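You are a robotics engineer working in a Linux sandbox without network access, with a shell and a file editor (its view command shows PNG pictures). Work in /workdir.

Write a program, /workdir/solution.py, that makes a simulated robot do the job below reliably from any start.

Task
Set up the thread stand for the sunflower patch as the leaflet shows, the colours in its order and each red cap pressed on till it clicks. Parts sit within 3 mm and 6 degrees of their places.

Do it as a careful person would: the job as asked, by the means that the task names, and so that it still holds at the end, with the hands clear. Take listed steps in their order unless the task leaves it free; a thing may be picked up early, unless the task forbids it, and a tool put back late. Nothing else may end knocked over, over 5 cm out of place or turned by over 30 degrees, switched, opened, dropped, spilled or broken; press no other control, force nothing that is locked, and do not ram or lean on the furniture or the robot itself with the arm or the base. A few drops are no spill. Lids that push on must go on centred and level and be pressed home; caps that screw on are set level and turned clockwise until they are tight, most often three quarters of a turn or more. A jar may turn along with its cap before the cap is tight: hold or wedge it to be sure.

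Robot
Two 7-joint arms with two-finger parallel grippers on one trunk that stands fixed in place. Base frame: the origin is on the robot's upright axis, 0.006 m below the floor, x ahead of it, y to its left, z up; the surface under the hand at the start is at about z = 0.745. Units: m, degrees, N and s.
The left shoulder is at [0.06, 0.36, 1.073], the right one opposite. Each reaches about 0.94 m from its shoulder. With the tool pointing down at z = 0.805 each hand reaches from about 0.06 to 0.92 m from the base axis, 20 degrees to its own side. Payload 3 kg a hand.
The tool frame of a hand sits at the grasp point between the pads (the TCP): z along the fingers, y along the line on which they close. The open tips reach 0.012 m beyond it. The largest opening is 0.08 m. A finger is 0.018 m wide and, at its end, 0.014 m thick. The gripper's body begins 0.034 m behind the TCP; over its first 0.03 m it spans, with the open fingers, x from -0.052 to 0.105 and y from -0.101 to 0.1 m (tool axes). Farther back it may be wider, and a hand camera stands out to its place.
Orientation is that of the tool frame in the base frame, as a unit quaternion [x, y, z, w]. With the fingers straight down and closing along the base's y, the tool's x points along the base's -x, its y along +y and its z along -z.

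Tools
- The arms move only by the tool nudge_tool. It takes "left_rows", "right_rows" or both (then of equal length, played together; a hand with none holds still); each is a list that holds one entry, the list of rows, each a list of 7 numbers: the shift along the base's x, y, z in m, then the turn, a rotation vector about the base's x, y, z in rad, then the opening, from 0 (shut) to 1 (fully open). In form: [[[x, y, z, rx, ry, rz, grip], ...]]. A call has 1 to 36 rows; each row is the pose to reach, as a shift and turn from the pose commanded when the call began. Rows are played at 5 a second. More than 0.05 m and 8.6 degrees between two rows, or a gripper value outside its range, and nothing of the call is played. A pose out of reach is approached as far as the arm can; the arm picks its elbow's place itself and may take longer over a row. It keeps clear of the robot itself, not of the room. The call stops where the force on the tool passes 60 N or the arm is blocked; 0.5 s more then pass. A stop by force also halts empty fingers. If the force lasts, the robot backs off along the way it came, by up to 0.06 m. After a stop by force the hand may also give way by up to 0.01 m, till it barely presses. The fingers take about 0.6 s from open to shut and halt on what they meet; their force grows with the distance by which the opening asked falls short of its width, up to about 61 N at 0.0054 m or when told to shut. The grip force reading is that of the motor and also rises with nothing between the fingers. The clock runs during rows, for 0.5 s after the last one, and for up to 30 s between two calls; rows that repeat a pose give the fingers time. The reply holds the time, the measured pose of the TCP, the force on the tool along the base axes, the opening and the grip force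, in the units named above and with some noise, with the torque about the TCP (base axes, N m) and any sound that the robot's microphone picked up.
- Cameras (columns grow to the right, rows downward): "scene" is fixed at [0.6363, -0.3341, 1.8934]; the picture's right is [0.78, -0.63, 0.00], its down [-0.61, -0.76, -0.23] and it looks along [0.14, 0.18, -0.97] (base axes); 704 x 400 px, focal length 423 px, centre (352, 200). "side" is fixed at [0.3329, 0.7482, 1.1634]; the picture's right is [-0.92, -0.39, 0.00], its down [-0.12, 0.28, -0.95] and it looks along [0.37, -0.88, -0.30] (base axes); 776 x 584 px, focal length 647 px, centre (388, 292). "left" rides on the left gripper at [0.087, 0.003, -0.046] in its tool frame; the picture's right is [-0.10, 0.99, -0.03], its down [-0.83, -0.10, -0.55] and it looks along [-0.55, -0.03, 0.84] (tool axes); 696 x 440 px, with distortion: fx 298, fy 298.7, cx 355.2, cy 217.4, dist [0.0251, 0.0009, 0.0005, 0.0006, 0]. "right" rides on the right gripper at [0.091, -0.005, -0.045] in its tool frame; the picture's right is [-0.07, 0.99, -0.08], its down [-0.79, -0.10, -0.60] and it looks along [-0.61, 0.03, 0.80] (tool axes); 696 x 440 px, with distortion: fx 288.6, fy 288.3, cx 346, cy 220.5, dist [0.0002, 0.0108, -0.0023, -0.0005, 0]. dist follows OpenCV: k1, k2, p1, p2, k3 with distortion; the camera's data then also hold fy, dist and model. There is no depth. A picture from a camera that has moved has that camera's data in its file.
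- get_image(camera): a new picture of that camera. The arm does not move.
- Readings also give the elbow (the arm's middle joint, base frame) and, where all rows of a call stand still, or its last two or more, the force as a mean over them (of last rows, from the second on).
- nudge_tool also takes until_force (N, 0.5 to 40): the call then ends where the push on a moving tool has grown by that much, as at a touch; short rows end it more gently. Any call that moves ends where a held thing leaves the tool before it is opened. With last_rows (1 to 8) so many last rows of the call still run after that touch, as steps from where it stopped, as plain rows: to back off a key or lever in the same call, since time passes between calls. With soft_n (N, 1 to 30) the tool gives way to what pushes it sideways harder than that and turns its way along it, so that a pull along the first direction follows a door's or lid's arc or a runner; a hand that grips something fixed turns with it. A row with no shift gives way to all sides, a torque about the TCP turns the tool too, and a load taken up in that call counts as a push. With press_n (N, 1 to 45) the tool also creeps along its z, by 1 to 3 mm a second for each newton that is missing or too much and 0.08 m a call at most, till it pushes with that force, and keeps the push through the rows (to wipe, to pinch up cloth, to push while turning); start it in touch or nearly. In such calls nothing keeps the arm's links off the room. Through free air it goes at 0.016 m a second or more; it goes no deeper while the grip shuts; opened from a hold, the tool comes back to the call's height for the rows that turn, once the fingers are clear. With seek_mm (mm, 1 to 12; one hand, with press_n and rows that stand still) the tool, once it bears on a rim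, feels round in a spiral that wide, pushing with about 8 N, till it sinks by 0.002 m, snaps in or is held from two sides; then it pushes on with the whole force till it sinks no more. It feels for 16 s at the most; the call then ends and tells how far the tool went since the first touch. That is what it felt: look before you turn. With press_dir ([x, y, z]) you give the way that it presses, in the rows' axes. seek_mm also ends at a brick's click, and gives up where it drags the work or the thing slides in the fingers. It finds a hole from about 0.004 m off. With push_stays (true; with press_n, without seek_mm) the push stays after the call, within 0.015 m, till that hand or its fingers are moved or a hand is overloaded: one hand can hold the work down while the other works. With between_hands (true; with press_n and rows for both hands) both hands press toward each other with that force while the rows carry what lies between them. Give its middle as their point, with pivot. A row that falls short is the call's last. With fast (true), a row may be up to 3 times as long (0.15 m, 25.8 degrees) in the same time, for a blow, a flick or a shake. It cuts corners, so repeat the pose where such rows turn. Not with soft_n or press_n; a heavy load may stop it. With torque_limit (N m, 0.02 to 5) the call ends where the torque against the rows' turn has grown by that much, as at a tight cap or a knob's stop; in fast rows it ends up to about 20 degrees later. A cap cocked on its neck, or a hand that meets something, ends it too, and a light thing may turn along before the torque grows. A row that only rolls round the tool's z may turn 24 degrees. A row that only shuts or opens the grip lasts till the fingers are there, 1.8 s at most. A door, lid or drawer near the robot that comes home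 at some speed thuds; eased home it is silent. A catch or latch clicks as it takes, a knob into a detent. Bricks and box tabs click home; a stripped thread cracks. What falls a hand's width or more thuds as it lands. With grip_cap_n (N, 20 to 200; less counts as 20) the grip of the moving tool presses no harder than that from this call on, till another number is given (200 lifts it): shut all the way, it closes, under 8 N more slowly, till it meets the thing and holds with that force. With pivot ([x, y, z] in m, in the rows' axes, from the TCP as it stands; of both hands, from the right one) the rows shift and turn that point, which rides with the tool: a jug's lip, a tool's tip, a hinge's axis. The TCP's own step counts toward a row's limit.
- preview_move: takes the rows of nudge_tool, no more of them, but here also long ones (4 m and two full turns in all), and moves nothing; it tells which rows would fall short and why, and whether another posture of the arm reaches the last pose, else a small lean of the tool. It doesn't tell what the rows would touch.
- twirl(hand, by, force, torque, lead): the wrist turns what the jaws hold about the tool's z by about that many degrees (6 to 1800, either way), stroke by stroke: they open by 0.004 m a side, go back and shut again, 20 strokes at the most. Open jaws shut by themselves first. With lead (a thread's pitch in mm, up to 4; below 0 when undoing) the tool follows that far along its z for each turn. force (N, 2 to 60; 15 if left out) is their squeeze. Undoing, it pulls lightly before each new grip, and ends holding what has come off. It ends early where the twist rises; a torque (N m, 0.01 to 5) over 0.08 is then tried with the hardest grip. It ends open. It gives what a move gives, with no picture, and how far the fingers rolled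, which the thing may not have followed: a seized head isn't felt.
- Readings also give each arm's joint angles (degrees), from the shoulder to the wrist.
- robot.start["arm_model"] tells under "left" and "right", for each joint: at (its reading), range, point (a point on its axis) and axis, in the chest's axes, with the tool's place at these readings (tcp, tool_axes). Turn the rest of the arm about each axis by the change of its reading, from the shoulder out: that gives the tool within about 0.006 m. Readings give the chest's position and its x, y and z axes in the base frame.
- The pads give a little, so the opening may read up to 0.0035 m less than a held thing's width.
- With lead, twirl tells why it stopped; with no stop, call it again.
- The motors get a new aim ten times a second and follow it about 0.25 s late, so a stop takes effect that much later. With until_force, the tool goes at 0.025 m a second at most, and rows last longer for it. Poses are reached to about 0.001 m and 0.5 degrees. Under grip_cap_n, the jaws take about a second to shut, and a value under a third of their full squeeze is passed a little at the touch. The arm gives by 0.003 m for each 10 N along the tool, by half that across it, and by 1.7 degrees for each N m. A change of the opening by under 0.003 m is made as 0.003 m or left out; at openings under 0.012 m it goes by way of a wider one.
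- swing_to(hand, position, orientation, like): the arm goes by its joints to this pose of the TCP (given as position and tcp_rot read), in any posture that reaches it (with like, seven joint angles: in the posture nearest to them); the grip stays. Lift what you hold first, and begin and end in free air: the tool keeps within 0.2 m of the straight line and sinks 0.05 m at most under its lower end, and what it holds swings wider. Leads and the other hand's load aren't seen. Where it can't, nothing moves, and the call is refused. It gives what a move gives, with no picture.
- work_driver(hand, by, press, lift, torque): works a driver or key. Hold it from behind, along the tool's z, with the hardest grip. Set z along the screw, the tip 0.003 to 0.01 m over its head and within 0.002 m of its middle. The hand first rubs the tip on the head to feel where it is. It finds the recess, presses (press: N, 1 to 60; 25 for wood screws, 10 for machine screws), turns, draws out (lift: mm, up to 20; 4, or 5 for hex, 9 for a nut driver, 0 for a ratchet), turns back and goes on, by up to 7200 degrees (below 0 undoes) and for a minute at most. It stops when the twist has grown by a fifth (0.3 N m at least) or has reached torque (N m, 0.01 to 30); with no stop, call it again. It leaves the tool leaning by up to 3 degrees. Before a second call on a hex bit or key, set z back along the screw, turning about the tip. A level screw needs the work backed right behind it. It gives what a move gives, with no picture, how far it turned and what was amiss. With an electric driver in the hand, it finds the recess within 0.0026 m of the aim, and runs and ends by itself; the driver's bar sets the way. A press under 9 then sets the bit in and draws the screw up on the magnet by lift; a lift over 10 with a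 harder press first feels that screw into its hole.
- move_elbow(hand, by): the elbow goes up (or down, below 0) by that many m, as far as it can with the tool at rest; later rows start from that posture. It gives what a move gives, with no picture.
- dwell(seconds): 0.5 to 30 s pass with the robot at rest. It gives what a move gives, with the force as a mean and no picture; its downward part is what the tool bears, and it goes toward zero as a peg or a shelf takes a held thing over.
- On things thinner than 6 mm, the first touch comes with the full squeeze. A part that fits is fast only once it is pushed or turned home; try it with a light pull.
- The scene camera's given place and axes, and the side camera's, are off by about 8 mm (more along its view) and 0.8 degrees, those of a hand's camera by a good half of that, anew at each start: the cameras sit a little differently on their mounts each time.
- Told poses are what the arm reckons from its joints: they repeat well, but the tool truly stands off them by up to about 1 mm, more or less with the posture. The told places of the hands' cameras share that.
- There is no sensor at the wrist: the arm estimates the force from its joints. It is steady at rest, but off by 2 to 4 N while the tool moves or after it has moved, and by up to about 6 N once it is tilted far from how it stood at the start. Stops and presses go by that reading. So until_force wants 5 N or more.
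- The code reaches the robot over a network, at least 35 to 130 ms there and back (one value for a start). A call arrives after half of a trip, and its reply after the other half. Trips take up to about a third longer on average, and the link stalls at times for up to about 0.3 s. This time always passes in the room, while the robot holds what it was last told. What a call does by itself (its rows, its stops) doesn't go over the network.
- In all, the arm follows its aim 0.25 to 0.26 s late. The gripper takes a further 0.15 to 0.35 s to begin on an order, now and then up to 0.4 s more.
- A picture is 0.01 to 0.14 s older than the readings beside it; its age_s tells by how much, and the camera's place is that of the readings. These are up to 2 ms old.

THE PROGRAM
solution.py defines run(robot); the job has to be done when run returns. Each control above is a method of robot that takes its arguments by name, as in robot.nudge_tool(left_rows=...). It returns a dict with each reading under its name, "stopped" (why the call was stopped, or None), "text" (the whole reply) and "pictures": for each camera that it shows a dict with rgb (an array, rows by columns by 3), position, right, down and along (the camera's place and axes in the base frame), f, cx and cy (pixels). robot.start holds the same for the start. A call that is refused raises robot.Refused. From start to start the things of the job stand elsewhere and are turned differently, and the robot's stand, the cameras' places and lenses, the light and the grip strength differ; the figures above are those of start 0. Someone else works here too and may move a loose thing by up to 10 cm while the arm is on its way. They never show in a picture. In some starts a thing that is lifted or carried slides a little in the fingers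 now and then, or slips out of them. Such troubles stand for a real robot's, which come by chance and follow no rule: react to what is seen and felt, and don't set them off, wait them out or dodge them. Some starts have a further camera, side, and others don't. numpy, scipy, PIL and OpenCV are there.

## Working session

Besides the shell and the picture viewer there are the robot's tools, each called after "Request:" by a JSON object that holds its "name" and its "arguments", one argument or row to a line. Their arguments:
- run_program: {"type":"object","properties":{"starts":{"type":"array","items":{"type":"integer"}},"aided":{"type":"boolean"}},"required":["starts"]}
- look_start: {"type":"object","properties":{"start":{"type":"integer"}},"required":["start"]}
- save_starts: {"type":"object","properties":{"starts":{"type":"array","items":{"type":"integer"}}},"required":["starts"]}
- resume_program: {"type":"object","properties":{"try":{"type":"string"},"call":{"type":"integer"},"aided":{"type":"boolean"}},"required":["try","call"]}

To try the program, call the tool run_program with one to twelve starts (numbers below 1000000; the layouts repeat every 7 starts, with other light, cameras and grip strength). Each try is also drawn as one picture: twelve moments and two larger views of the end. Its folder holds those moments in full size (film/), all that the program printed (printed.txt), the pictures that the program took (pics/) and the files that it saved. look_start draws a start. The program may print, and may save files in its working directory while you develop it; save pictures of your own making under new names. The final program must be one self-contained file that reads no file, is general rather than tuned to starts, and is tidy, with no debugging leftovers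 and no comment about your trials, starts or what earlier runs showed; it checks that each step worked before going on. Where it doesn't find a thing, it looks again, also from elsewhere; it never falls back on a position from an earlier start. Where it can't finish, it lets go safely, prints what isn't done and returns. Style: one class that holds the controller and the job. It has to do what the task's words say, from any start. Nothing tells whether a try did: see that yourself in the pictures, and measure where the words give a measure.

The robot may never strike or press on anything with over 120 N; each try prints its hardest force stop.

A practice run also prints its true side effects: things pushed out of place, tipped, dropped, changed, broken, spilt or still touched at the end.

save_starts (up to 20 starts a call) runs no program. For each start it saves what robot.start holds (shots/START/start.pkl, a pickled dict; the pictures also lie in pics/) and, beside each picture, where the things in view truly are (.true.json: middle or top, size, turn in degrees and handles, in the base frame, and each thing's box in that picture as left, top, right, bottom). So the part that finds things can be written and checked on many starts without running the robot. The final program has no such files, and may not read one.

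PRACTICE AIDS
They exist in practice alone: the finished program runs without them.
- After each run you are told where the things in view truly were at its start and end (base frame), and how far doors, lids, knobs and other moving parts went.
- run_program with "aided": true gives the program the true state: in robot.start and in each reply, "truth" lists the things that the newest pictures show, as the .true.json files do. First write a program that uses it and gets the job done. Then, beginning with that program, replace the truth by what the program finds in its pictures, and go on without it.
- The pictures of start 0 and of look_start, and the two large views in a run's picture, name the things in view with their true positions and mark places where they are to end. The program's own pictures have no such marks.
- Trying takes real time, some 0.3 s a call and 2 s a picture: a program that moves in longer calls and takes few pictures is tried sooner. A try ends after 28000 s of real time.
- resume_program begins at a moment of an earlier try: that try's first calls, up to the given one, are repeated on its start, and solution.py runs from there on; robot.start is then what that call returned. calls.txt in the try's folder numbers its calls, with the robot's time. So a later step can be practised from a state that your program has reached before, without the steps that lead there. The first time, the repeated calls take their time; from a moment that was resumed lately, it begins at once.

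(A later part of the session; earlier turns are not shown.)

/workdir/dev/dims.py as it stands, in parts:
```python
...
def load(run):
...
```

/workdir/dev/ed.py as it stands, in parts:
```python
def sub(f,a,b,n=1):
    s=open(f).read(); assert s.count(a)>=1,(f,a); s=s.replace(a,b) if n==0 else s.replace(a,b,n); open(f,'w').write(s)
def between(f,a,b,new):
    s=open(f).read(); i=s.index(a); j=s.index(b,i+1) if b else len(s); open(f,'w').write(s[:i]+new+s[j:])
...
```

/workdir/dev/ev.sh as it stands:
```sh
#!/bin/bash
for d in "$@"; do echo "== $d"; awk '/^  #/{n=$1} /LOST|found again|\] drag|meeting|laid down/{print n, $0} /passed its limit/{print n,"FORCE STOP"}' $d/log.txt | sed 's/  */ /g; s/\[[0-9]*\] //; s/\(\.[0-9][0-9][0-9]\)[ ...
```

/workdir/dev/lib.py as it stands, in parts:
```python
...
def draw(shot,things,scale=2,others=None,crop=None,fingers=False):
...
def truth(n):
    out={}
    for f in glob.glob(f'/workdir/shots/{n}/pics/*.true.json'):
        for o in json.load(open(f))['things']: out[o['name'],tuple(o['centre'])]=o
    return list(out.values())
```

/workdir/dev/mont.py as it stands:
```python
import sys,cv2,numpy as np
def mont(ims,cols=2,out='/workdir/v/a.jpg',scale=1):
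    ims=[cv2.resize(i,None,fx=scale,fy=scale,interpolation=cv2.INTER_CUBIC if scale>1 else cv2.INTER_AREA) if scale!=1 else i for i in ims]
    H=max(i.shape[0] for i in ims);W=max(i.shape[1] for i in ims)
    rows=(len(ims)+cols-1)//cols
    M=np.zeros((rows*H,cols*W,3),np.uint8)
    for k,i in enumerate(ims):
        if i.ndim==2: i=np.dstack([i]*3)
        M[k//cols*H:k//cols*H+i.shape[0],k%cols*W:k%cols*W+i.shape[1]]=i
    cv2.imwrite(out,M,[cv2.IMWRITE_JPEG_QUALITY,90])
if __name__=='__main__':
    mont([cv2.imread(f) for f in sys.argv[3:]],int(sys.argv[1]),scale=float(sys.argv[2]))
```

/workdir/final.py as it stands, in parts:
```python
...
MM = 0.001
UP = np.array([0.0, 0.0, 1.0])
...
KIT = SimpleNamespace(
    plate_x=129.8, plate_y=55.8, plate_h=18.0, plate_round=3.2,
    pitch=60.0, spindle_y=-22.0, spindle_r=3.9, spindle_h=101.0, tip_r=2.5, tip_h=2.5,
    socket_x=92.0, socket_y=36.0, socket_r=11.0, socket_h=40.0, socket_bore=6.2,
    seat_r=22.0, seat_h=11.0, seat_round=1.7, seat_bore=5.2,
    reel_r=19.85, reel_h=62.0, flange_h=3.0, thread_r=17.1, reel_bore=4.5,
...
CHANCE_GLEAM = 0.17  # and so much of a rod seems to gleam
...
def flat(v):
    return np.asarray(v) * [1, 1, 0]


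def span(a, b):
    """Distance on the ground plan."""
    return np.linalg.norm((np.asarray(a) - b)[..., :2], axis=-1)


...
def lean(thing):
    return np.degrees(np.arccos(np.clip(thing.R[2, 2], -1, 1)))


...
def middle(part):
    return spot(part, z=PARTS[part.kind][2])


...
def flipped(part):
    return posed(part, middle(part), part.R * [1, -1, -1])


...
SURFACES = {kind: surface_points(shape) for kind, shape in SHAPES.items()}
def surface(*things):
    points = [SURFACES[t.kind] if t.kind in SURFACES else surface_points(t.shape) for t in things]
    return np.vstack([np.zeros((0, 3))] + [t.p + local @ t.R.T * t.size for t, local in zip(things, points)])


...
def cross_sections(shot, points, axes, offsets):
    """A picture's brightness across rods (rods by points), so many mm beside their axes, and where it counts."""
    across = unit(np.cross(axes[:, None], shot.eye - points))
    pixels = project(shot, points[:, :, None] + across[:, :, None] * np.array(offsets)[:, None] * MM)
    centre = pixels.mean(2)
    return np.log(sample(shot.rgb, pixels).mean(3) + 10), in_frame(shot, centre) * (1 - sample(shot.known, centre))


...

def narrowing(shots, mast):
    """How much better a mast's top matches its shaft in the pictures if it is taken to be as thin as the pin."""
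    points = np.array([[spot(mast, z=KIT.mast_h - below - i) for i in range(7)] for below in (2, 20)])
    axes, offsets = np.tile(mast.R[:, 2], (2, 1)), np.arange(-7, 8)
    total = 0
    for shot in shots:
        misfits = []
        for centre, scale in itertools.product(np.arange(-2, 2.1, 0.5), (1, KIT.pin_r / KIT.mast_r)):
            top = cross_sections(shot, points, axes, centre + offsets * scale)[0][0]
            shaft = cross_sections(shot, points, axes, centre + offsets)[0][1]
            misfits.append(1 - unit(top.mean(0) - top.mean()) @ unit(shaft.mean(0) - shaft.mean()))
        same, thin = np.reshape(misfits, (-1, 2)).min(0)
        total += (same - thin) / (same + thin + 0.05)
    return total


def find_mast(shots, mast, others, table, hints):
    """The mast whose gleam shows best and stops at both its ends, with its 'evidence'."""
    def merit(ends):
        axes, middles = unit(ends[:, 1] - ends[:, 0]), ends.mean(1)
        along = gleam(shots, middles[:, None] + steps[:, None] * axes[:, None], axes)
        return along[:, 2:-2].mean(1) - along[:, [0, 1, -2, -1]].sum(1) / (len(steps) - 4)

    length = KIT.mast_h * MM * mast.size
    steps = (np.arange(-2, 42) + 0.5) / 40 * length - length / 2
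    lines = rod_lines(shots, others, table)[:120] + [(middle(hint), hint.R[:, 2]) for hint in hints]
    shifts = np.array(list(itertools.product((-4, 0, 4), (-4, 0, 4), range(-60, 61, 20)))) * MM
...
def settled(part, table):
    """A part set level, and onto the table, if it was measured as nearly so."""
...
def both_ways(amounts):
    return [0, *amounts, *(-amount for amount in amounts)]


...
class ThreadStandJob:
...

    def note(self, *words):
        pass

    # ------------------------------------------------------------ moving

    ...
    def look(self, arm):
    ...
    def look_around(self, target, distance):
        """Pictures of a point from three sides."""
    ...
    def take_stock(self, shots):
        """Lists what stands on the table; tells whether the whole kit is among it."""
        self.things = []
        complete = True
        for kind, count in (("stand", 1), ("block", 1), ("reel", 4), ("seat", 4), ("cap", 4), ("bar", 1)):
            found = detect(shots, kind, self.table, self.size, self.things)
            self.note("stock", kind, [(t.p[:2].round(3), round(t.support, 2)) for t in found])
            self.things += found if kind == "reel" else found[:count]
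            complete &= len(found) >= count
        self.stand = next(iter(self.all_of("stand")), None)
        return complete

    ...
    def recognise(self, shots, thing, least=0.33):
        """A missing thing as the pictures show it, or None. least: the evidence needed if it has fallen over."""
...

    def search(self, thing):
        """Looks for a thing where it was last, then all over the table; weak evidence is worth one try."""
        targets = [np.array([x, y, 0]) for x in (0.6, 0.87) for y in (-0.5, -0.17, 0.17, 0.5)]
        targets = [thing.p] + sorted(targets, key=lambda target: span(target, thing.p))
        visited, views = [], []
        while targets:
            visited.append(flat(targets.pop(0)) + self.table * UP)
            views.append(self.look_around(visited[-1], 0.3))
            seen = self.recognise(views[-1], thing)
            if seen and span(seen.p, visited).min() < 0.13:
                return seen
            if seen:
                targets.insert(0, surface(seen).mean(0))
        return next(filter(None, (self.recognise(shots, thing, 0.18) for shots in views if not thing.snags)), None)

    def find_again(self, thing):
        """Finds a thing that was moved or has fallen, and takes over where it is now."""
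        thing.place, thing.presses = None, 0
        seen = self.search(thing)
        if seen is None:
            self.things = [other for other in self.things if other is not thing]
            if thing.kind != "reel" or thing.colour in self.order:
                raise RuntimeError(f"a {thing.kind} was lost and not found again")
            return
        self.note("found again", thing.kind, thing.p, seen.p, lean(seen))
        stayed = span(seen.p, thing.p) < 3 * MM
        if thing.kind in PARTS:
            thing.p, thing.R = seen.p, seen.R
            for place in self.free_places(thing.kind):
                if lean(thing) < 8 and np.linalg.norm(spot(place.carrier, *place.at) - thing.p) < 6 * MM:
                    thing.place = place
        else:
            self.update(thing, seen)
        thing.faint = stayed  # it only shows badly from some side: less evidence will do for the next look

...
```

View /workdir/v/a.jpg

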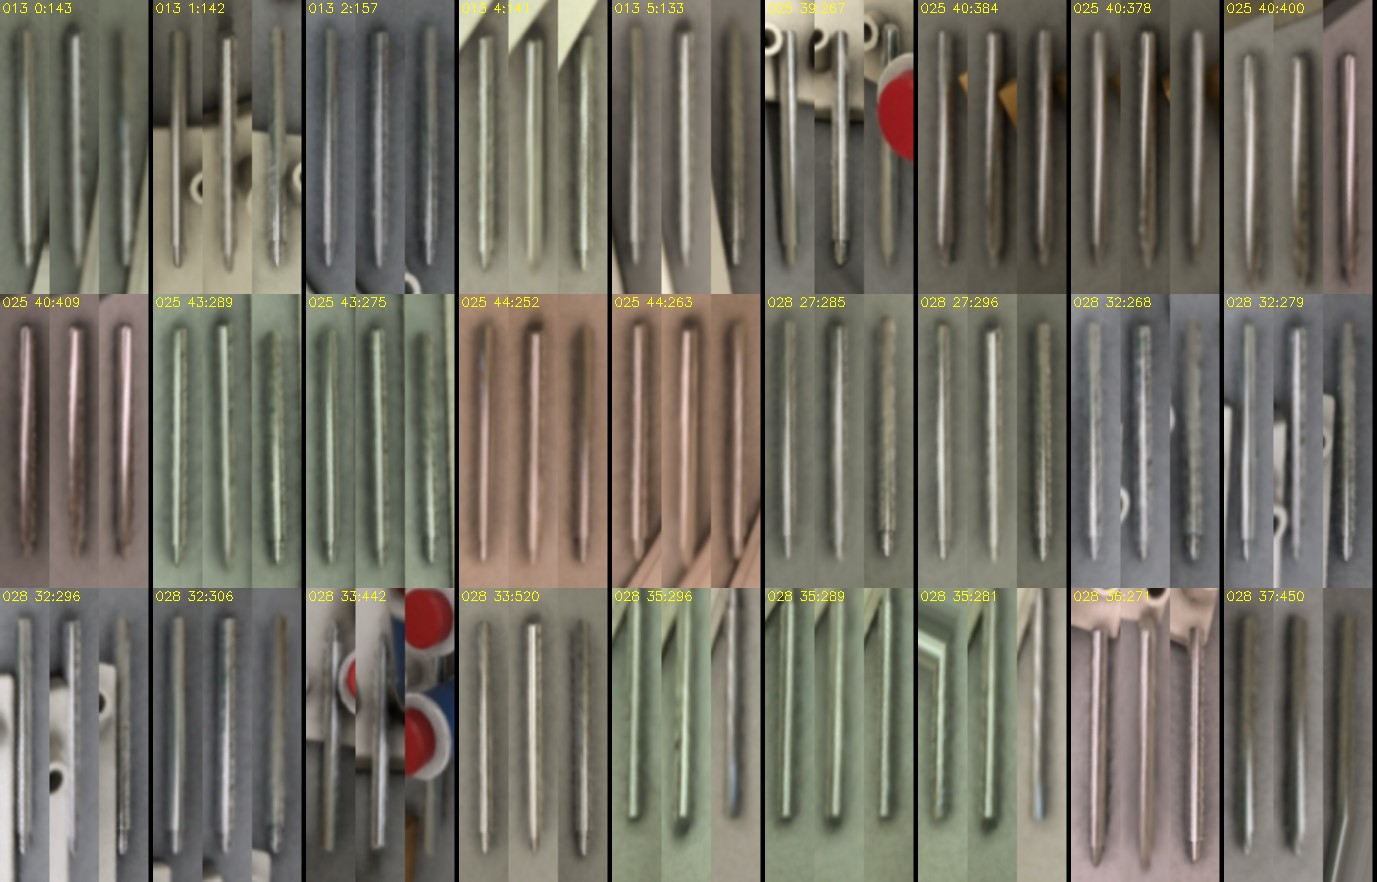

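```bash
cd /workdir && cat > dev/masttest.py <<'E'
import sys; sys.path.insert(0,'dev')
import lib
from lib import *
S=pickle.load(open('dev/masts.pkl','rb'))
V=sys.argv[1]
def gleam(shots, points, axes):
    total = 0
    for shot in shots:
        shade, counts = cross_sections(shot, points, axes, (-11,-6.5, -5, -1.5, 1.5, 5, 6.5,11))
        mid=shade[...,3:5].mean(2); rl,rr=shade[...,1:3].min(2),shade[...,5:7].min(2); ol,orr=shade[...,0],shade[...,7]
        if V=='B': ridge=np.minimum(np.maximum(mid,ol)-rl,np.maximum(mid,orr)-rr)
        if V=='C': ridge=np.minimum(mid+.5*ol-1.5*rl,mid+.5*orr-1.5*rr)
        if V=='D': ridge=np.minimum(mid+ol-2*rl,mid+orr-2*rr)*.6
        if V=='E': ridge=np.maximum(mid-np.maximum(rl,rr),0)+.6*np.maximum(np.minimum(ol-rl,orr-rr),0)-.3*abs(ol-orr)
        if V=='F': ridge=np.minimum(mid+.5*ol-1.5*rl,mid+.5*orr-1.5*rr)-.3*abs(ol-orr)
        ridge=np.maximum(ridge,0)
        total += counts * ridge / (ridge + 0.15) / len(shots)
    return total
if V!='A': lib.gleam=gleam
out=[]
for k,c in S.items():
    for s in c.shots: s.rgb=s.rgb.astype(np.float32); s.known=s.known.astype(np.float32)
    f=settled(find_mast(c.shots,c.mast,c.others,c.table,[]),c.table)
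    d=(middle(f)-middle(c.truth))@c.truth.R/MM
    out.append((k,sum(c.vis),f.evidence+CHANCE_GLEAM,np.hypot(*d[:2]),d[2],f.R[:,2]@c.truth.R[:,2]))
pickle.dump(out,open(f'/tmp/mt_{V}.pkl','wb'))
E
export OMP_NUM_THREADS=1; time ( (for v in A C E; do python3 dev/masttest.py $v; done) & (for v in B D F; do python3 dev/masttest.py $v; done); wait )
cat > /tmp/cmp.py <<'E'
import pickle,sys
O=[pickle.load(open(f'/tmp/mt_{v}.pkl','rb')) for v in sys.argv[1]]
for rows in zip(*O):
    print('%-10s %.1f'%(rows[0][0].replace('_start',' ').replace(':mast',''),rows[0][1]),' | '.join(('%.2f %3.0f%+4.0f%s'%(r[2],r[3],r[4],' ' if r[5]>0 else 'F') if r[3]<10 and abs(r[5])>.95 else '%.2f xxx     '%r[2]) for r in rows))
E
python3 /tmp/cmp.py ABCDEF
```

```text
013 0:143  3.0 0.58   0  +0  | 0.57   2  -4  | 0.56   3  -0  | 0.47   1  +2  | 0.55   0  -0  | 0.53   1  +2 
013 1:142  3.0 0.58   0  +0  | 0.62   1  +1  | 0.65   1  -1  | 0.58   1  -1  | 0.57   1  +0  | 0.58   2  -1 
013 2:157  3.0 0.70   0  +0  | 0.67   0  -1  | 0.73   0  -0  | 0.66   1  -0  | 0.71   0  -1  | 0.71   0  -1 
013 4:141  3.0 0.67   0  +0  | 0.68   0  -6F | 0.71   0  -1  | 0.65   0  -2  | 0.67   0  -1  | 0.67   0  -2 
013 5:133  3.0 0.63   0  +0  | 0.61   0  +0  | 0.68   0  +0  | 0.61   0  -0  | 0.58   1  -6F | 0.59   1  -1 
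025 39:267 2.6 0.55   0  -0  | 0.57   1  +5  | 0.58   2  +1  | 0.52   3  -0  | 0.53   3  +0  | 0.52   3  -0 
025 39:261 2.1 0.46   9  -5F | 0.47   2  -1  | 0.49   2  -0  | 0.44   3  -4F | 0.47 xxx      | 0.46   2  -4F
025 40:384 3.0 0.70   0  -0  | 0.72   0  -0  | 0.75   0  -0  | 0.69   1  +0  | 0.64   1  +0  | 0.65   1  +0 
025 40:378 3.0 0.75   1  -1  | 0.75   1  -1  | 0.78   1  -1  | 0.71   1  -1  | 0.76   1  -1  | 0.76   1  -1 
025 40:400 3.0 0.58   0  -0  | 0.66   0 +12F | 0.62   0  +0  | 0.58   0 +14  | 0.57   1 +12F | 0.57   0  +3 
025 40:409 3.0 0.59   0  +0  | 0.68   0  -3  | 0.64   0  -1  | 0.60   0  -0  | 0.60   1  -3  | 0.60   0  -0 
025 43:289 3.0 0.64   0  -0  | 0.63   0  -0  | 0.64   4  +4  | 0.56   4  +2  | 0.64   4  +1  | 0.63   4  +3 
025 43:282 0.8 0.30 xxx      | 0.39 xxx      | 0.26 xxx      | 0.22 xxx      | 0.26 xxx      | 0.22 xxx     
025 43:275 3.0 0.63   1  +4  | 0.64   8  +3  | 0.66   7  +3  | 0.56   8  +6  | 0.62   6  +4  | 0.62   7  +3 
025 44:252 3.0 0.51   0  -0  | 0.62   0  -2  | 0.58   0  +2  | 0.55   0  +3  | 0.61   0  -1  | 0.55   1  +1 
025 44:263 3.0 0.70   0  -0  | 0.69   0  -4  | 0.73   0  +0  | 0.65   1  -0  | 0.67   1  -4  | 0.68   1  +0 
028 27:285 3.0 0.65   0  -0  | 0.63   0  -1  | 0.69   0  -0  | 0.61   1  -0  | 0.60   1  -2  | 0.61   0  -1 
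028 27:296 3.0 0.71   0  +0  | 0.69   3  -1  | 0.74   0  -0  | 0.66   0  +0  | 0.71   0  -1  | 0.72   0  -0 
028 32:268 3.0 0.62   0  -0  | 0.61   0  +1  | 0.64   0  +1  | 0.55   1  +1  | 0.50   1  -0  | 0.53   1  +0 
028 32:279 3.0 0.66   0  +0  | 0.65   0  -1  | 0.69   0  -0  | 0.61   0  -0  | 0.61   0  -1  | 0.62   0  -0 
028 32:296 2.9 0.52   0  +0  | 0.53   3  -5F | 0.55   0  +0  | 0.50   0  +0  | 0.48   0  -0  | 0.49   0  +0 
028 32:306 3.0 0.69   0  +0  | 0.67   0  -1  | 0.72   0  +0  | 0.64   0  +0  | 0.70   0  -1  | 0.70   0  -0 
028 33:495 0.0 0.31 xxx      | 0.49 xxx      | 0.38 xxx      | 0.36 xxx      | 0.35 xxx      | 0.30 xxx     
028 33:489 0.0 0.34 xxx      | 0.40 xxx      | 0.35 xxx      | 0.31 xxx      | 0.30 xxx      | 0.30 xxx     
028 33:483 0.4 0.27 xxx      | 0.44 xxx      | 0.36 xxx      | 0.30 xxx      | 0.26 xxx      | 0.28 xxx     
028 33:476 0.1 0.27 xxx      | 0.41 xxx      | 0.20 xxx      | 0.20 xxx      | 0.20 xxx      | 0.16 xxx     
028 33:468 1.9 0.49 xxx      | 0.51 xxx      | 0.49 xxx      | 0.42 xxx      | 0.33   4 +42  | 0.33 xxx     
028 33:460 2.1 0.49 xxx      | 0.60 xxx      | 0.38   7 +61F | 0.36 xxx      | 0.31 xxx      | 0.25 xxx     
028 33:454 1.8 0.49 xxx      | 0.51 xxx      | 0.51 xxx      | 0.45 xxx      | 0.43 xxx      | 0.43 xxx     
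028 33:448 1.7 0.39   1  +0  | 0.39 xxx      | 0.41   1  +0  | 0.37   1  -0F | 0.35   2  +3  | 0.36   1  +2 
028 33:442 2.4 0.42   0  -0F | 0.58 xxx      | 0.46 xxx      | 0.44 xxx      | 0.46 xxx      | 0.40 xxx     
028 33:520 3.0 0.64   0  +3  | 0.68   0  -0  | 0.69   0  +1  | 0.64   1  +3  | 0.69   1  -0  | 0.68   0  +3 
028 35:351 0.0 0.38 xxx      | 0.50 xxx      | 0.37 xxx      | 0.35 xxx      | 0.27 xxx      | 0.25 xxx     
028 35:345 0.0 0.40 xxx      | 0.47 xxx      | 0.42 xxx      | 0.38 xxx      | 0.39 xxx      | 0.33 xxx     
028 35:338 1.0 0.12 xxx      | 0.23 xxx      | 0.14 xxx      | 0.13 xxx      | 0.15 xxx      | 0.09 xxx     
028 35:332 1.1 0.21 xxx      | 0.45 xxx      | 0.19 xxx      | 0.15 xxx      | 0.27 xxx      | 0.16 xxx     
028 35:324 0.1 0.43 xxx      | 0.52 xxx      | 0.31 xxx      | 0.35 xxx      | 0.30 xxx      | 0.28 xxx     
028 35:310 1.5 0.32 xxx      | 0.45 xxx      | 0.28 xxx      | 0.29 xxx      | 0.25   4  +9F | 0.27 xxx     
028 35:303 1.1 0.24 xxx      | 0.36 xxx      | 0.18 xxx      | 0.17 xxx      | 0.16   3 -21F | 0.17 xxx     
028 35:296 3.0 0.49   3 -13  | 0.56   0  -0  | 0.53   3  +2  | 0.46   0  -4  | 0.54   0  +2  | 0.49   0  +2 
028 35:289 3.0 0.64   0 -11  | 0.66   1 -10  | 0.65   1 -18F | 0.58   2  -9  | 0.66   2 -11  | 0.63   1 -21F
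028 35:281 2.8 0.49   3  +0  | 0.54   0  +4F | 0.52   0  +4F | 0.46   1  +1F | 0.53   1  -0  | 0.49   0  +4F
028 36:271 3.0 0.63   0  +0  | 0.64   3  +4  | 0.68   2  +4  | 0.62   2  +5  | 0.67   2  +4  | 0.66   2  +5 
028 37:475 0.0 0.37 xxx      | 0.58 xxx      | 0.50 xxx      | 0.50 xxx      | 0.34 xxx      | 0.33 xxx     
028 37:469 0.8 0.37 xxx      | 0.48 xxx      | 0.37 xxx      | 0.34 xxx      | 0.35 xxx      | 0.32 xxx     
028 37:463 0.0 0.30 xxx      | 0.48 xxx      | 0.30 xxx      | 0.35 xxx      | 0.24 xxx      | 0.24 xxx     
028 37:457 0.5 0.23 xxx      | 0.37 xxx      | 0.24 xxx      | 0.32 xxx      | 0.21 xxx      | 0.22 xxx     
028 37:450 2.8 0.35 xxx      | 0.58 xxx      | 0.39   2  +1F | 0.40   1  +0F | 0.30   6  -7F | 0.23 xxx     
028 37:443 0.5 0.19 xxx      | 0.52 xxx      | 0.18 xxx      | 0.36 xxx      | 0.42 xxx      | 0.18 xxx     
028 37:435 1.5 0.26 xxx      | 0.43 xxx      | 0.28 xxx      | 0.26 xxx      | 0.22 xxx      | 0.23 xxx     
028 37:429 0.5 0.21 xxx      | 0.39 xxx      | 0.24 xxx      | 0.22 xxx      | 0.23 xxx      | 0.21 xxx     
028 37:423 1.7 0.26 xxx      | 0.38 xxx      | 0.17   2  +5  | 0.19   0  -2  | 0.24 xxx      | 0.12   4  +6 
real	6m19.262s
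user	12m6.124s
sys	0m3.396s
```

```bash
cd /workdir && cat > /tmp/a.py <<'E'
import sys; sys.argv=['','C']
src=open('dev/masttest.py').read().split('out=[]')[0]; exec(src)
ims=[]
for k in ('028_start33:468','028_start33:454','028_start33:442','028_start35:345','028_start37:475','028_start33:495'):
    c=S[k]
    for s in c.shots: s.rgb=s.rgb.astype(np.float32); s.known=s.known.astype(np.float32)
    f=settled(find_mast(c.shots,c.mast,c.others,c.table,[]),c.table); print(k,middle(f),lean(f),f.evidence+CHANCE_GLEAM)
    ims+=[draw(s,[f],1,[],crop=(middle(f),115)) for s in c.shots]
mont(ims,6)
E
OMP_NUM_THREADS=1 python3 /tmp/a.py
```

```text
028_start33:468 [ 0.793  -0.3245  0.7618] 74.2410441584726 0.49397594
028_start33:454 [ 0.8256 -0.2924  0.778 ] 69.95122810832576 0.5076238
028_start33:442 [ 0.8254 -0.2761  0.7459] 83.74717252504787 0.4646675
028_start35:345 [0.9362 0.6244 0.8006] 134.28865811289094 0.41842437
028_start37:475 [0.6466 0.4311 0.7519] 90.00000000000034 0.49906814
028_start33:495 [0.6053 0.3672 0.7338] 89.99999999999999 0.37532663
```

View /workdir/v/a.jpg

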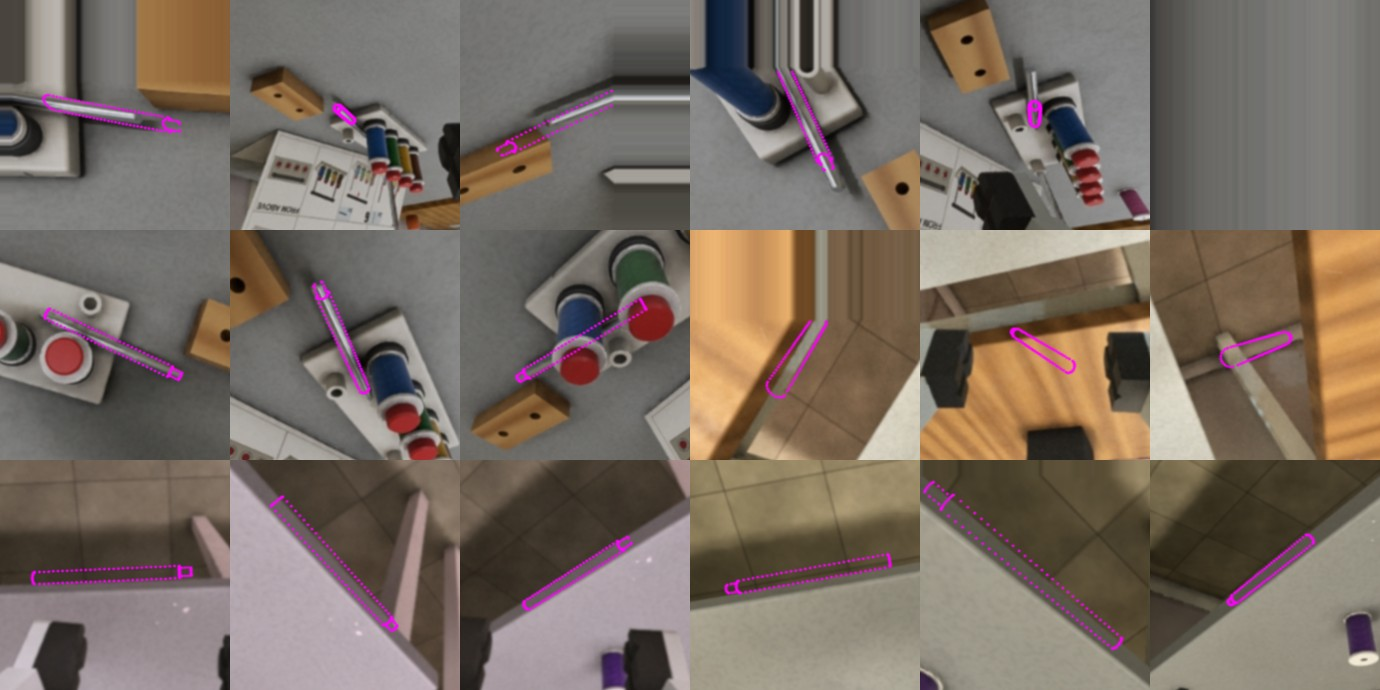

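```bash
cd /workdir && cat dev/ed.py && cp -r src /tmp/src_before_rod && python3 - <<'E'
import sys; sys.path.insert(0,'dev')
from ed import *
sub(F,'''        along = gleam(shots, middles[:, None] + steps[:, None] * axes[:, None], axes)
        return along[:, 2:-2].mean(1) - along[:, [0, 1, -2, -1]].sum(1) / (len(steps) - 4)

    length = KIT.mast_h * MM * mast.size
    steps = (np.arange(-2, 42) + 0.5) / 40 * length - length / 2
''','''        return gleam(shots, middles[:, None] + steps[:, None] * length * axes[:, None], axes) @ weights

    length = KIT.mast_h * MM * mast.size
    steps = np.concatenate([np.arange(-21.5, 22) / 40, both_ways((0.6, 0.66, 0.72))[1:]])
    weights = np.select([abs(steps) < 0.5, abs(steps) < 0.55], [1 / 40, -1 / 40], -0.1)
''',1)
sub(F,'''            top = cross_sections(shot, points, axes, centre + offsets * scale)[0][0]
            shaft = cross_sections(shot, points, axes, centre + offsets)[0][1]
''','''            (top, _), counts = cross_sections(shot, points, axes, centre + offsets * scale)
            (_, shaft), _ = cross_sections(shot, points, axes, centre + offsets)
''',1)
sub(F,"total += (same - thin) / (same + thin + 0.05)","total += counts.mean() * (same - thin) / (same + thin + 0.05)",1)
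E
sed -i "s/if V=='B': .*/if V=='B': ridge=np.minimum(mid+.7*ol-1.7*rl,mid+.7*orr-1.7*rr)*.8/; s/if V=='E': .*/if V=='E': ridge=np.minimum(mid+.7*ol-1.7*rl,mid+.7*orr-1.7*rr)*.9-.1*abs(ol-orr)/" dev/masttest.py
export OMP_NUM_THREADS=1; time ( (for v in A C E; do python3 dev/masttest.py $v; done) & (for v in B D; do python3 dev/masttest.py $v; done); wait ); python3 /tmp/cmp.py ACBDE
```

```text
def sub(f,a,b,n=1):
    s=open(f).read(); assert s.count(a)>=1,(f,a); s=s.replace(a,b) if n==0 else s.replace(a,b,n); open(f,'w').write(s)
def between(f,a,b,new):
    s=open(f).read(); i=s.index(a); j=s.index(b,i+1) if b else len(s); open(f,'w').write(s[:i]+new+s[j:])
HD,G,V,D,F,A,J,P,T,H,RN=['src/'+n+'.py' for n in('10_head','20_geometry','30_vision','35_detect','37_fallen','40_arm','50_job','55_plan','58_track','60_handle','90_run')]
013 0:143  3.0 0.57   1  -0  | 0.56   2  -1  | 0.52   2  +2  | 0.47   2  +2  | 0.53   2  +2 
013 1:142  3.0 0.58   0  -0  | 0.65   0  -1  | 0.62   1  -0  | 0.58   1  -0  | 0.63   1  +2 
013 2:157  3.0 0.69   0  -1  | 0.73   1  -1  | 0.70   3  -1  | 0.65   1  -1  | 0.71   0  -1 
013 4:141  3.0 0.66   2  +0  | 0.71   0  -0  | 0.69   0  -1  | 0.65   0  -2  | 0.69   0  -0 
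013 5:133  3.0 0.63   0  -0  | 0.68   0  -0  | 0.65   0  -0  | 0.60   0  +1  | 0.65   0  -0 
025 39:267 2.6 0.55   0  +1  | 0.58   0  +1  | 0.55   3  +2  | 0.51   3  +0  | 0.55   3  +0 
025 39:261 2.1 0.46 xxx      | 0.49   3  -5  | 0.47   3  -2  | 0.44   3  -1  | 0.48   3  -2 
025 40:384 3.0 0.69   3  +1  | 0.73   0  -1  | 0.71   0  +0  | 0.68   1  +0  | 0.71   0  -0 
025 40:378 3.0 0.75   0  -0  | 0.77   1  -0  | 0.74   1  +0  | 0.70   1  -0  | 0.76   1  -0 
025 40:400 3.0 0.57   0  +8  | 0.62   0  +7  | 0.60   0  +7  | 0.58   0  +7  | 0.60   0 +14 
025 40:409 3.0 0.59   0 -15  | 0.63   0  -1  | 0.61   0  -1  | 0.58   1  -5  | 0.61   0  -0 
025 43:289 3.0 0.63   4  +4  | 0.64   5  +3  | 0.60   4  +1  | 0.56   4  +2  | 0.62   4  +2 
025 43:282 0.8 0.27 xxx      | 0.25 xxx      | 0.22 xxx      | 0.21 xxx      | 0.23 xxx     
025 43:275 3.0 0.62   4  +4  | 0.65   7  +4  | 0.61   8  +4  | 0.56   8  +5  | 0.63   8  +6 
025 44:252 3.0 0.50   0  +4  | 0.57   0  +4  | 0.56   1  +3  | 0.55   0  +3  | 0.57   0  +4 
025 44:263 3.0 0.69   0  +0  | 0.72   1  +0  | 0.68   0  -1  | 0.64   0  -1  | 0.70   0  +0 
028 27:285 3.0 0.65   0  +0  | 0.68   1  -0  | 0.65   1  -0  | 0.60   1  -0  | 0.65   1  -0 
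028 27:296 3.0 0.71   0  +0  | 0.74   0  -0  | 0.70   0  -0  | 0.65   0  -1  | 0.72   0  -0 
028 32:268 3.0 0.61   0  +0  | 0.63   1  +1  | 0.59   1  +1  | 0.54   1  +0  | 0.58   1  +0 
028 32:279 3.0 0.66   2  +1  | 0.68   3  +0  | 0.64   0  -0  | 0.59   0  -0  | 0.64   1  -1 
028 32:296 2.9 0.51   0  +2  | 0.54   0  +0  | 0.52   0  +0  | 0.49   0  +0  | 0.52   0  +0 
028 32:306 3.0 0.68   0  +1  | 0.71   0  +1  | 0.67   1  +1  | 0.64   1  +0  | 0.70   0  -0 
028 33:495 0.0 0.30 xxx      | 0.31 xxx      | 0.29 xxx      | 0.31 xxx      | 0.30 xxx     
028 33:489 0.0 0.32 xxx      | 0.33 xxx      | 0.30 xxx      | 0.27 xxx      | 0.30 xxx     
028 33:483 0.4 0.28 xxx      | 0.30 xxx      | 0.28 xxx      | 0.28 xxx      | 0.29 xxx     
028 33:476 0.1 0.27 xxx      | 0.20 xxx      | 0.20 xxx      | 0.19 xxx      | 0.18 xxx     
028 33:468 1.9 0.46 xxx      | 0.48 xxx      | 0.44 xxx      | 0.42 xxx      | 0.44 xxx     
028 33:460 2.1 0.44 xxx      | 0.36   3 +62  | 0.32 xxx      | 0.29 xxx      | 0.30   9 +63F
028 33:454 1.8 0.46 xxx      | 0.51 xxx      | 0.49 xxx      | 0.45 xxx      | 0.47 xxx     
028 33:448 1.7 0.39   2  +0F | 0.41   1  -1F | 0.40   2  +1F | 0.37   2  +1F | 0.39   3  +1F
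028 33:442 2.4 0.42   3  -0F | 0.46 xxx      | 0.45 xxx      | 0.44 xxx      | 0.44 xxx     
028 33:520 3.0 0.64   0  -1  | 0.69   0  +0  | 0.67   1  -0  | 0.63   4  +3  | 0.68   1  -0 
028 35:351 0.0 0.36 xxx      | 0.35 xxx      | 0.32 xxx      | 0.31 xxx      | 0.32 xxx     
028 35:345 0.0 0.39 xxx      | 0.41 xxx      | 0.39 xxx      | 0.36 xxx      | 0.39 xxx     
028 35:338 1.0 0.10 xxx      | 0.12 xxx      | 0.13 xxx      | 0.12 xxx      | 0.13 xxx     
028 35:332 1.1 0.18 xxx      | 0.19 xxx      | 0.16 xxx      | 0.15 xxx      | 0.16 xxx     
028 35:324 0.1 0.38 xxx      | 0.28 xxx      | 0.31 xxx      | 0.34 xxx      | 0.29 xxx     
028 35:310 1.5 0.29 xxx      | 0.28 xxx      | 0.27 xxx      | 0.25 xxx      | 0.24 xxx     
028 35:303 1.1 0.19 xxx      | 0.17   1 -69  | 0.16   0 -69  | 0.14   1 -69  | 0.16   1 -69 
028 35:296 3.0 0.49   3 -13  | 0.53   3 -13  | 0.50   3  -4  | 0.46   0  -8  | 0.50   0 -10 
028 35:289 3.0 0.63   0 -18F | 0.65   1 -18  | 0.62   1 -18  | 0.58   1 -17  | 0.63   1 -16 
028 35:281 2.8 0.48   0 -22F | 0.51   0 -19F | 0.48   1 -19F | 0.45   0 -19F | 0.50   0 -19F
028 36:271 3.0 0.62   1  +3  | 0.67   2  +4  | 0.65   2  +5  | 0.61   2  +5  | 0.66   2  +5 
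028 37:475 0.0 0.34 xxx      | 0.40 xxx      | 0.41 xxx      | 0.40 xxx      | 0.34 xxx     
028 37:469 0.8 0.35 xxx      | 0.35 xxx      | 0.33 xxx      | 0.34 xxx      | 0.32 xxx     
028 37:463 0.0 0.28 xxx      | 0.27 xxx      | 0.26 xxx      | 0.33 xxx      | 0.25 xxx     
028 37:457 0.5 0.24 xxx      | 0.23 xxx      | 0.21 xxx      | 0.31 xxx      | 0.22 xxx     
028 37:450 2.8 0.32 xxx      | 0.37   3  +1F | 0.38   2  +1F | 0.39   1  +1F | 0.35   2  +1F
028 37:443 0.5 0.19 xxx      | 0.18 xxx      | 0.21 xxx      | 0.32 xxx      | 0.21 xxx     
028 37:435 1.5 0.26 xxx      | 0.28 xxx      | 0.27 xxx      | 0.25 xxx      | 0.25 xxx     
028 37:429 0.5 0.20 xxx      | 0.23 xxx      | 0.23 xxx      | 0.21 xxx      | 0.22 xxx     
028 37:423 1.7 0.23 xxx      | 0.17   2  +5  | 0.17   2  +5  | 0.19   0  -2  | 0.16   2  +5 
real	6m42.767s
user	11m21.996s
sys	0m4.078s
```

```bash
cd /workdir && python3 - <<'E'
import sys; sys.path.insert(0,'dev')
from ed import *
between(F,'def gleam(','def narrowing','''def gleam(shots, points, axes):
    """How clearly, from 0 to 1, the pictures show a steel rod at the points.

    Both its rims are darker than the gleam along its axis or, where it is dull, than what lies beside it.
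    """
    total = 0
    for shot in shots:
        shade, counts = cross_sections(shot, points, axes, (1.5, 5, 6.5, 11, -1.5, -5, -6.5, -11))
        centre, rim, edge, beside = np.moveaxis(shade.reshape(counts.shape + (2, 4)), 3, 0)
        ridge = np.maximum(centre.mean(2) + (0.5 * beside - 1.5 * np.minimum(rim, edge)).min(2), 0)
        total += counts * ridge / (ridge + 0.15) / len(shots)
    return total


''')
between(T,'    def search(self','    def find_again','''    def search(self, thing):
        """Looks for a thing where it was last, then all over the table. Weak evidence has to bear a closer look."""
        targets = [np.array([x, y, 0]) for x in (0.6, 0.87) for y in (-0.5, -0.17, 0.17, 0.5)]
        targets = [thing.p] + sorted(targets, key=lambda target: span(target, thing.p))
        visited, views = [], []
        while targets:
            visited.append(flat(targets.pop(0)) + self.table * UP)
            views.append(self.look_around(visited[-1], 0.3))
            seen = self.recognise(views[-1], thing)
            if seen and span(seen.p, visited).min() < 0.13:
                return seen
            if seen:
                targets.insert(0, surface(seen).mean(0))
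        glimpses = filter(None, (self.recognise(shots, thing, 0.15) for shots in views))
        for glimpse in sorted(glimpses, key=lambda seen: -seen.evidence):
            target = surface(glimpse).mean(0)
            seen = self.recognise(self.look_around(target, 0.24), thing, 0.18)
            if seen and np.linalg.norm(surface(seen).mean(0) - target) < 0.02:
                return seen
        return None

''')
E
cat > /tmp/a.py <<'E'
import sys; sys.path.insert(0,'dev')
from lib import *
S=pickle.load(open('dev/masts.pkl','rb'))
print(SURFACES['mast'].mean(0))
for k,c in S.items():
    if sum(c.vis)<2.3: continue
    for s in c.shots: s.rgb=s.rgb.astype(np.float32); s.known=s.known.astype(np.float32)
    print(k,[round(float(narrowing([s],c.truth)),2) for s in c.shots],[round(float(narrowing([s],flipped(c.truth))),2) for s in c.shots])
E
OMP_NUM_THREADS=1 python3 /tmp/a.py
```

```text
[0.     0.     0.0811]
013_start0:143:mast [0.54, 0.01, 0.0] [-0.22, 0.05, -0.36]
013_start1:142:mast [0.7, 0.4, 0.51] [-0.02, 0.01, 0.22]
013_start2:157:mast [0.5, 0.33, 0.36] [-0.64, -0.25, -0.18]
013_start4:141:mast [0.56, -0.22, 0.46] [-0.09, 0.01, 0.47]
013_start5:133:mast [0.63, 0.58, 0.09] [-0.16, 0.38, 0.02]
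025_start39:267 [0.51, 0.41, 0.65] [0.11, 0.17, 0.02]
025_start40:384 [0.2, 0.42, 0.2] [-0.18, -0.37, -0.08]
025_start40:378 [0.32, 0.42, 0.22] [-0.16, -0.1, -0.18]
025_start40:400 [0.46, -0.01, 0.32] [0.03, 0.01, 0.24]
025_start40:409 [0.31, 0.49, 0.2] [-0.12, -0.25, -0.49]
025_start43:289 [0.48, 0.33, 0.53] [0.09, -0.43, 0.07]
025_start43:275 [0.47, 0.25, 0.42] [0.26, 0.18, 0.03]
025_start44:252 [0.42, 0.12, 0.46] [0.08, 0.44, 0.38]
025_start44:263 [0.44, 0.06, 0.18] [-0.39, -0.18, -0.14]
028_start27:285 [0.66, 0.54, 0.19] [-0.2, -0.09, -0.15]
028_start27:296 [0.4, 0.41, 0.54] [-0.18, -0.14, -0.29]
028_start32:268 [0.59, 0.37, 0.3] [-0.68, -0.25, 0.12]
028_start32:279 [0.63, -0.01, 0.28] [-0.3, 0.19, 0.65]
028_start32:296 [0.15, 0.2, -0.41] [-0.67, -0.29, 0.17]
028_start32:306 [0.13, 0.4, 0.23] [-0.33, -0.09, 0.28]
028_start33:442 [-0.13, 0.08, -0.15] [0.2, 0.01, -0.02]
028_start33:520 [0.61, 0.34, 0.56] [0.63, -0.33, -0.01]
028_start35:296 [-0.1, 0.01, 0.23] [-0.36, -0.16, -0.24]
028_start35:289 [0.25, 0.15, -0.17] [-0.29, -0.45, -0.34]
028_start35:281 [-0.18, 0.03, 0.49] [0.0, -0.01, -0.21]
028_start36:271 [0.46, 0.43, 0.5] [0.11, -0.15, 0.23]
028_start37:450 [-0.12, 0.13, -0.04] [0.04, -0.43, -0.02]
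```

```bash
cd /workdir && cat /tmp/e48.py dev/resume.py build.sh && python3 dev/resume.py 028_start37 423 /tmp/e48.py && grep -c "" solution.py
```

```text
def _experiment(job):
    mast=[m for m in job.all_of('mast') if not m.place][0]
    job.find_again(mast)
    job.do_step('mast'); job.do_step('bar')
    for a in job.arms: job.park(a)
# resume.py RUN N [extra.py]: builds solution.py with the job's state as of the last picture up to call N
import sys,pickle,subprocess,glob
from types import SimpleNamespace
N=int(sys.argv[2]); B=[b for b in pickle.load(open(f'/workdir/runs/{sys.argv[1]}/recs.pkl','rb')) if pickle.loads(b)['n']<=N]
print('state of call',pickle.loads(B[-1])['n'])
open('/tmp/state.py','w').write(f'\n_N={N}\n_STATE={B[-1]!r}\n')
subprocess.run(['/workdir/build.sh','/tmp/state.py']+sys.argv[3:])
#!/bin/bash
cd /workdir; cat src/*.py > final.py; cat final.py dev/tail.py $@ > solution.py; python3 -c "import ast;ast.parse(open('solution.py').read())"
state of call 423
2297
```

Request:
{"name": "resume_program", "arguments": {
  "try": "028_start37",
  "call": 423
}}

```text
start 37: the program ran to its end; ended at 1662 s after 125 calls; force stops 0; side effects: none; picture: runs/029_start37/film.png
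truly, at the start (base frame, m): thread stand base middle [0.782, -0.091, 0.787], turned -131.0 degrees; reel seat middle [0.56, -0.301, 0.743], turned -121.0 degrees; green embroidery reel middle [0.735, 0.117, 0.768], turned -63.0 degrees; reel seat middle [0.585, -0.384, 0.743], turned -112.0 degrees; brown embroidery reel middle [0.784, 0.249, 0.768], turned -90.0 degrees; reel seat middle [0.687, -0.334, 0.743], turned -87.0 degrees; blue embroidery reel middle [0.878, 0.091, 0.768], turned -92.0 degrees; reel seat middle [0.651, -0.442, 0.743], turned -101.0 degrees; yellow embroidery reel middle [0.924, 0.198, 0.768], turned -88.0 degrees; guide mast middle [0.848, -0.41, 0.822], turned 52.0 degrees; guide mast middle [0.848, -0.469, 0.822], turned 9.0 degrees; thread guide bar middle [0.624, -0.133, 0.744], turned -122.0 degrees; reel cap middle [0.839, -0.294, 0.744], turned -53.0 degrees; reel cap middle [0.76, -0.267, 0.744], turned -75.0 degrees; reel cap middle [0.634, -0.307, 0.744], turned -99.0 degrees; reel cap middle [0.715, -0.491, 0.744], turned -54.0 degrees
truly, at the end (base frame, m): thread stand base middle [0.779, -0.084, 0.787], turned -127.0 degrees; reel seat middle [0.814, 0.0, 0.761], turned -63.0 degrees; green embroidery reel middle [0.814, 0.0, 0.797], turned 123.0 degrees; reel seat middle [0.744, -0.095, 0.761], turned -54.0 degrees; brown embroidery reel middle [0.78, -0.047, 0.797], turned -112.0 degrees; reel seat middle [0.779, -0.047, 0.761], turned -55.0 degrees; blue embroidery reel middle [0.744, -0.095, 0.797], turned -96.0 degrees; reel seat middle [0.709, -0.142, 0.761], turned -54.0 degrees; yellow embroidery reel middle [0.709, -0.142, 0.797], turned -102.0 degrees; guide mast middle [0.862, -0.032, 0.832], turned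 83.0 degrees; guide mast middle [0.753, -0.178, 0.832], turned -98.0 degrees; thread guide bar middle [0.807, -0.105, 0.9], turned -127.0 degrees; reel cap middle [0.779, -0.047, 0.834], turned -30.0 degrees; reel cap middle [0.815, 0.0, 0.834], turned -89.0 degrees; reel cap middle [0.744, -0.094, 0.834], turned -100.0 degrees; reel cap middle [0.708, -0.142, 0.834], turned -52.0 degrees
```

```bash
cd /workdir && dev/ev.sh runs/029_start37; cat > build.sh <<'E'
#!/bin/bash
# final.py: the clean program; solution.py: the same with its notes and the development hooks
cd /workdir; cat src/*.py dev/tail.py $@ > solution.py
python3 - <<'P'
import glob,re,ast
s=''.join(open(f).read() for f in sorted(glob.glob('src/*.py')))
s=s.replace('    def note(self, *words):\n        pass\n\n','')
s=''.join(l for l in s.splitlines(True) if 'self.note(' not in l)
ast.parse(s); open('final.py','w').write(s.rstrip()+'\n'); ast.parse(open('solution.py').read())
P
E
./build.sh; awk 'length>120{print FILENAME":"FNR": "$0}' src/*.py | grep -v "self.note(" ; python3 - <<'E'
import re,ast,collections
s=open('/workdir/final.py').read()
c=collections.Counter(re.findall(r'[A-Za-z_]\w*',s))
t=ast.parse(s); names=set()
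for n in ast.walk(t):
    if isinstance(n,ast.FunctionDef): names.add(n.name); names|={a.arg for a in n.args.args}
    if isinstance(n,ast.Name) and isinstance(n.ctx,ast.Store): names.add(n.id)
    if isinstance(n,ast.Attribute) and isinstance(n.ctx,ast.Store): names.add(n.attr)
    if isinstance(n,ast.keyword) and n.arg: names.add(n.arg)
print([n for n in names if c[n]==1])
for f in ast.walk(t):
    if isinstance(f,ast.FunctionDef):
        st={n.id for n in ast.walk(f) if isinstance(n,ast.Name) and isinstance(n.ctx,ast.Store)}|{a.arg for a in f.args.args}
        ld={n.id for n in ast.walk(f) if isinstance(n,ast.Name) and isinstance(n.ctx,ast.Load)}
        if st-ld-{'_'}: print(f.name,st-ld-{'_'})
E
python3 -m pyflakes final.py 2>&1 | head; python3 -m pycodestyle --max-line-length=120 final.py 2>&1 | head -3
```

```text
== runs/029_start37
#497 found mast [ 0.654 -0.435 0.742] 90.000|#502 meeting 0.952|

src/20_geometry.py:95:     return SimpleNamespace(kind=kind, shape=SHAPES[kind], p=np.array(p, float), R=np.eye(3) if R is None else np.array(R),
src/20_geometry.py:136:     return [SimpleNamespace(carrier=carrier, at=(x, y, home), depth=(entry - home) * MM * carrier.size) for x, y in plan]
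src/35_detect.py:65:             if fill[0] < cv2.contourArea(plan) / np.prod(sides) <= fill[1] and all(span(p, t.p) > 6 * MM for t in found):
src/37_fallen.py:25:             if 1 < max(sides) * depth / shot.focal[0] / (PARTS[part.kind][0] * MM) < 4.5 and min(sides) > max(sides) / 4:
src/37_fallen.py:71:             overlap = np.linalg.norm(unit(piece.mean(0) - b.eye) - unit(ray_b.mean(0))) < np.linalg.norm(ray_b[0] - ray_b[1]) / 2
src/37_fallen.py:151:     mast = altered(posed(mast, best.mean(0), pointing(unit(best[1] - best[0]))), evidence=merit(guessed).max() - CHANCE_GLEAM)
src/40_arm.py:220:         options.append((hold_at(thing, [offset * MM, 0, height], pitch), abs(pitch - 30) / 40 + abs(offset) / 60 + rank))
src/40_arm.py:306:     for (hold, cost), way_up in itertools.product(holds(first.thing), [thing, flipped(thing)][:1 + (thing.kind in REVERSIBLE)]):
src/40_arm.py:309:         costs = cost + crowding(np.minimum(*(hand_room(frames, hold.width + gap, first_hand) for gap in (0, 2 * PICK_GAP))))
src/50_job.py:141:         shot.fingers = [SimpleNamespace(kind="fingers", shape=finger_shape(self.width(arm)), p=shot.p, R=shot.R, size=1),
src/50_job.py:161:             views = itertools.product(distance * np.array([1, 1.25, 1.6]), range(0, 360, 20), (-45, -30, -15, 0, 15, 25, 35))
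src/50_job.py:166:                     + sum(10 * (np.linalg.norm(unit(target - eyes) - unit(target - shot.eye), axis=1) < 0.35) for shot in unlike))
src/50_job.py:168:             options += [(c, arm, pose, obstacles) for c, pose in zip(cost, poses) if c < np.inf and pose[2] > self.table + 0.06]
src/55_plan.py:52:                 best = SimpleNamespace(cost=cost, arm=arm, hold=hold, pose=pose, opening=hold.width + 2 * PICK_GAP, place=place)
src/55_plan.py:89:         """Like plan, for a thing that has fallen over: the hold may also be one to pass it on or to lay it elsewhere."""
src/55_plan.py:115:         """The arm, pose and way with which fingertips can draw a part out of a spot where it can't be taken; or None."""
src/55_plan.py:118:             costs[costs < np.inf] += crowding(clearance(arm, poses[costs < np.inf], 0, obstacles, self.table, tight=True))
src/58_track.py:50:             yield from (seen for seen in find_fallen(shots, thing, others, self.table, guessed) if seen.evidence > least)
src/60_handle.py:82:         """The pose for looking at a place, above the one that has the held thing in it. The bar is kept out of the view."""
src/60_handle.py:132:             end, enough = at(way.early or -MM), max(way.early + 4.5 * MM, place.depth - SAFELY_IN[arm.held.thing.kind] * MM)
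src/60_handle.py:189:         self.glide(arm, shifted(arm.aim, (self.table - surface(self.in_hand(arm))[:, 2].min() - 0.03) * UP), 4 * MM, until_force=8)
src/60_handle.py:196:         """Gets the held thing to a place, else to a stopover, through the other hand if need be, else onto the table."""
src/90_run.py:46:             shot = unproven and self.look_at(self.stand.p + 0.05 * UP, 0.3, front + sideways * self.stand.R[:, 0] - UP, unlike=shots)
['grip_cap_n', 'seek_mm', 'cap_bore', 'like', '__init__', 'reverse', 'endpoint', 'orientation', 'keepdims', 'borderMode']
rows {'self'}
view_pose {'self'}
python3.13: No module named pyflakes
python3.13: No module named pycodestyle
```

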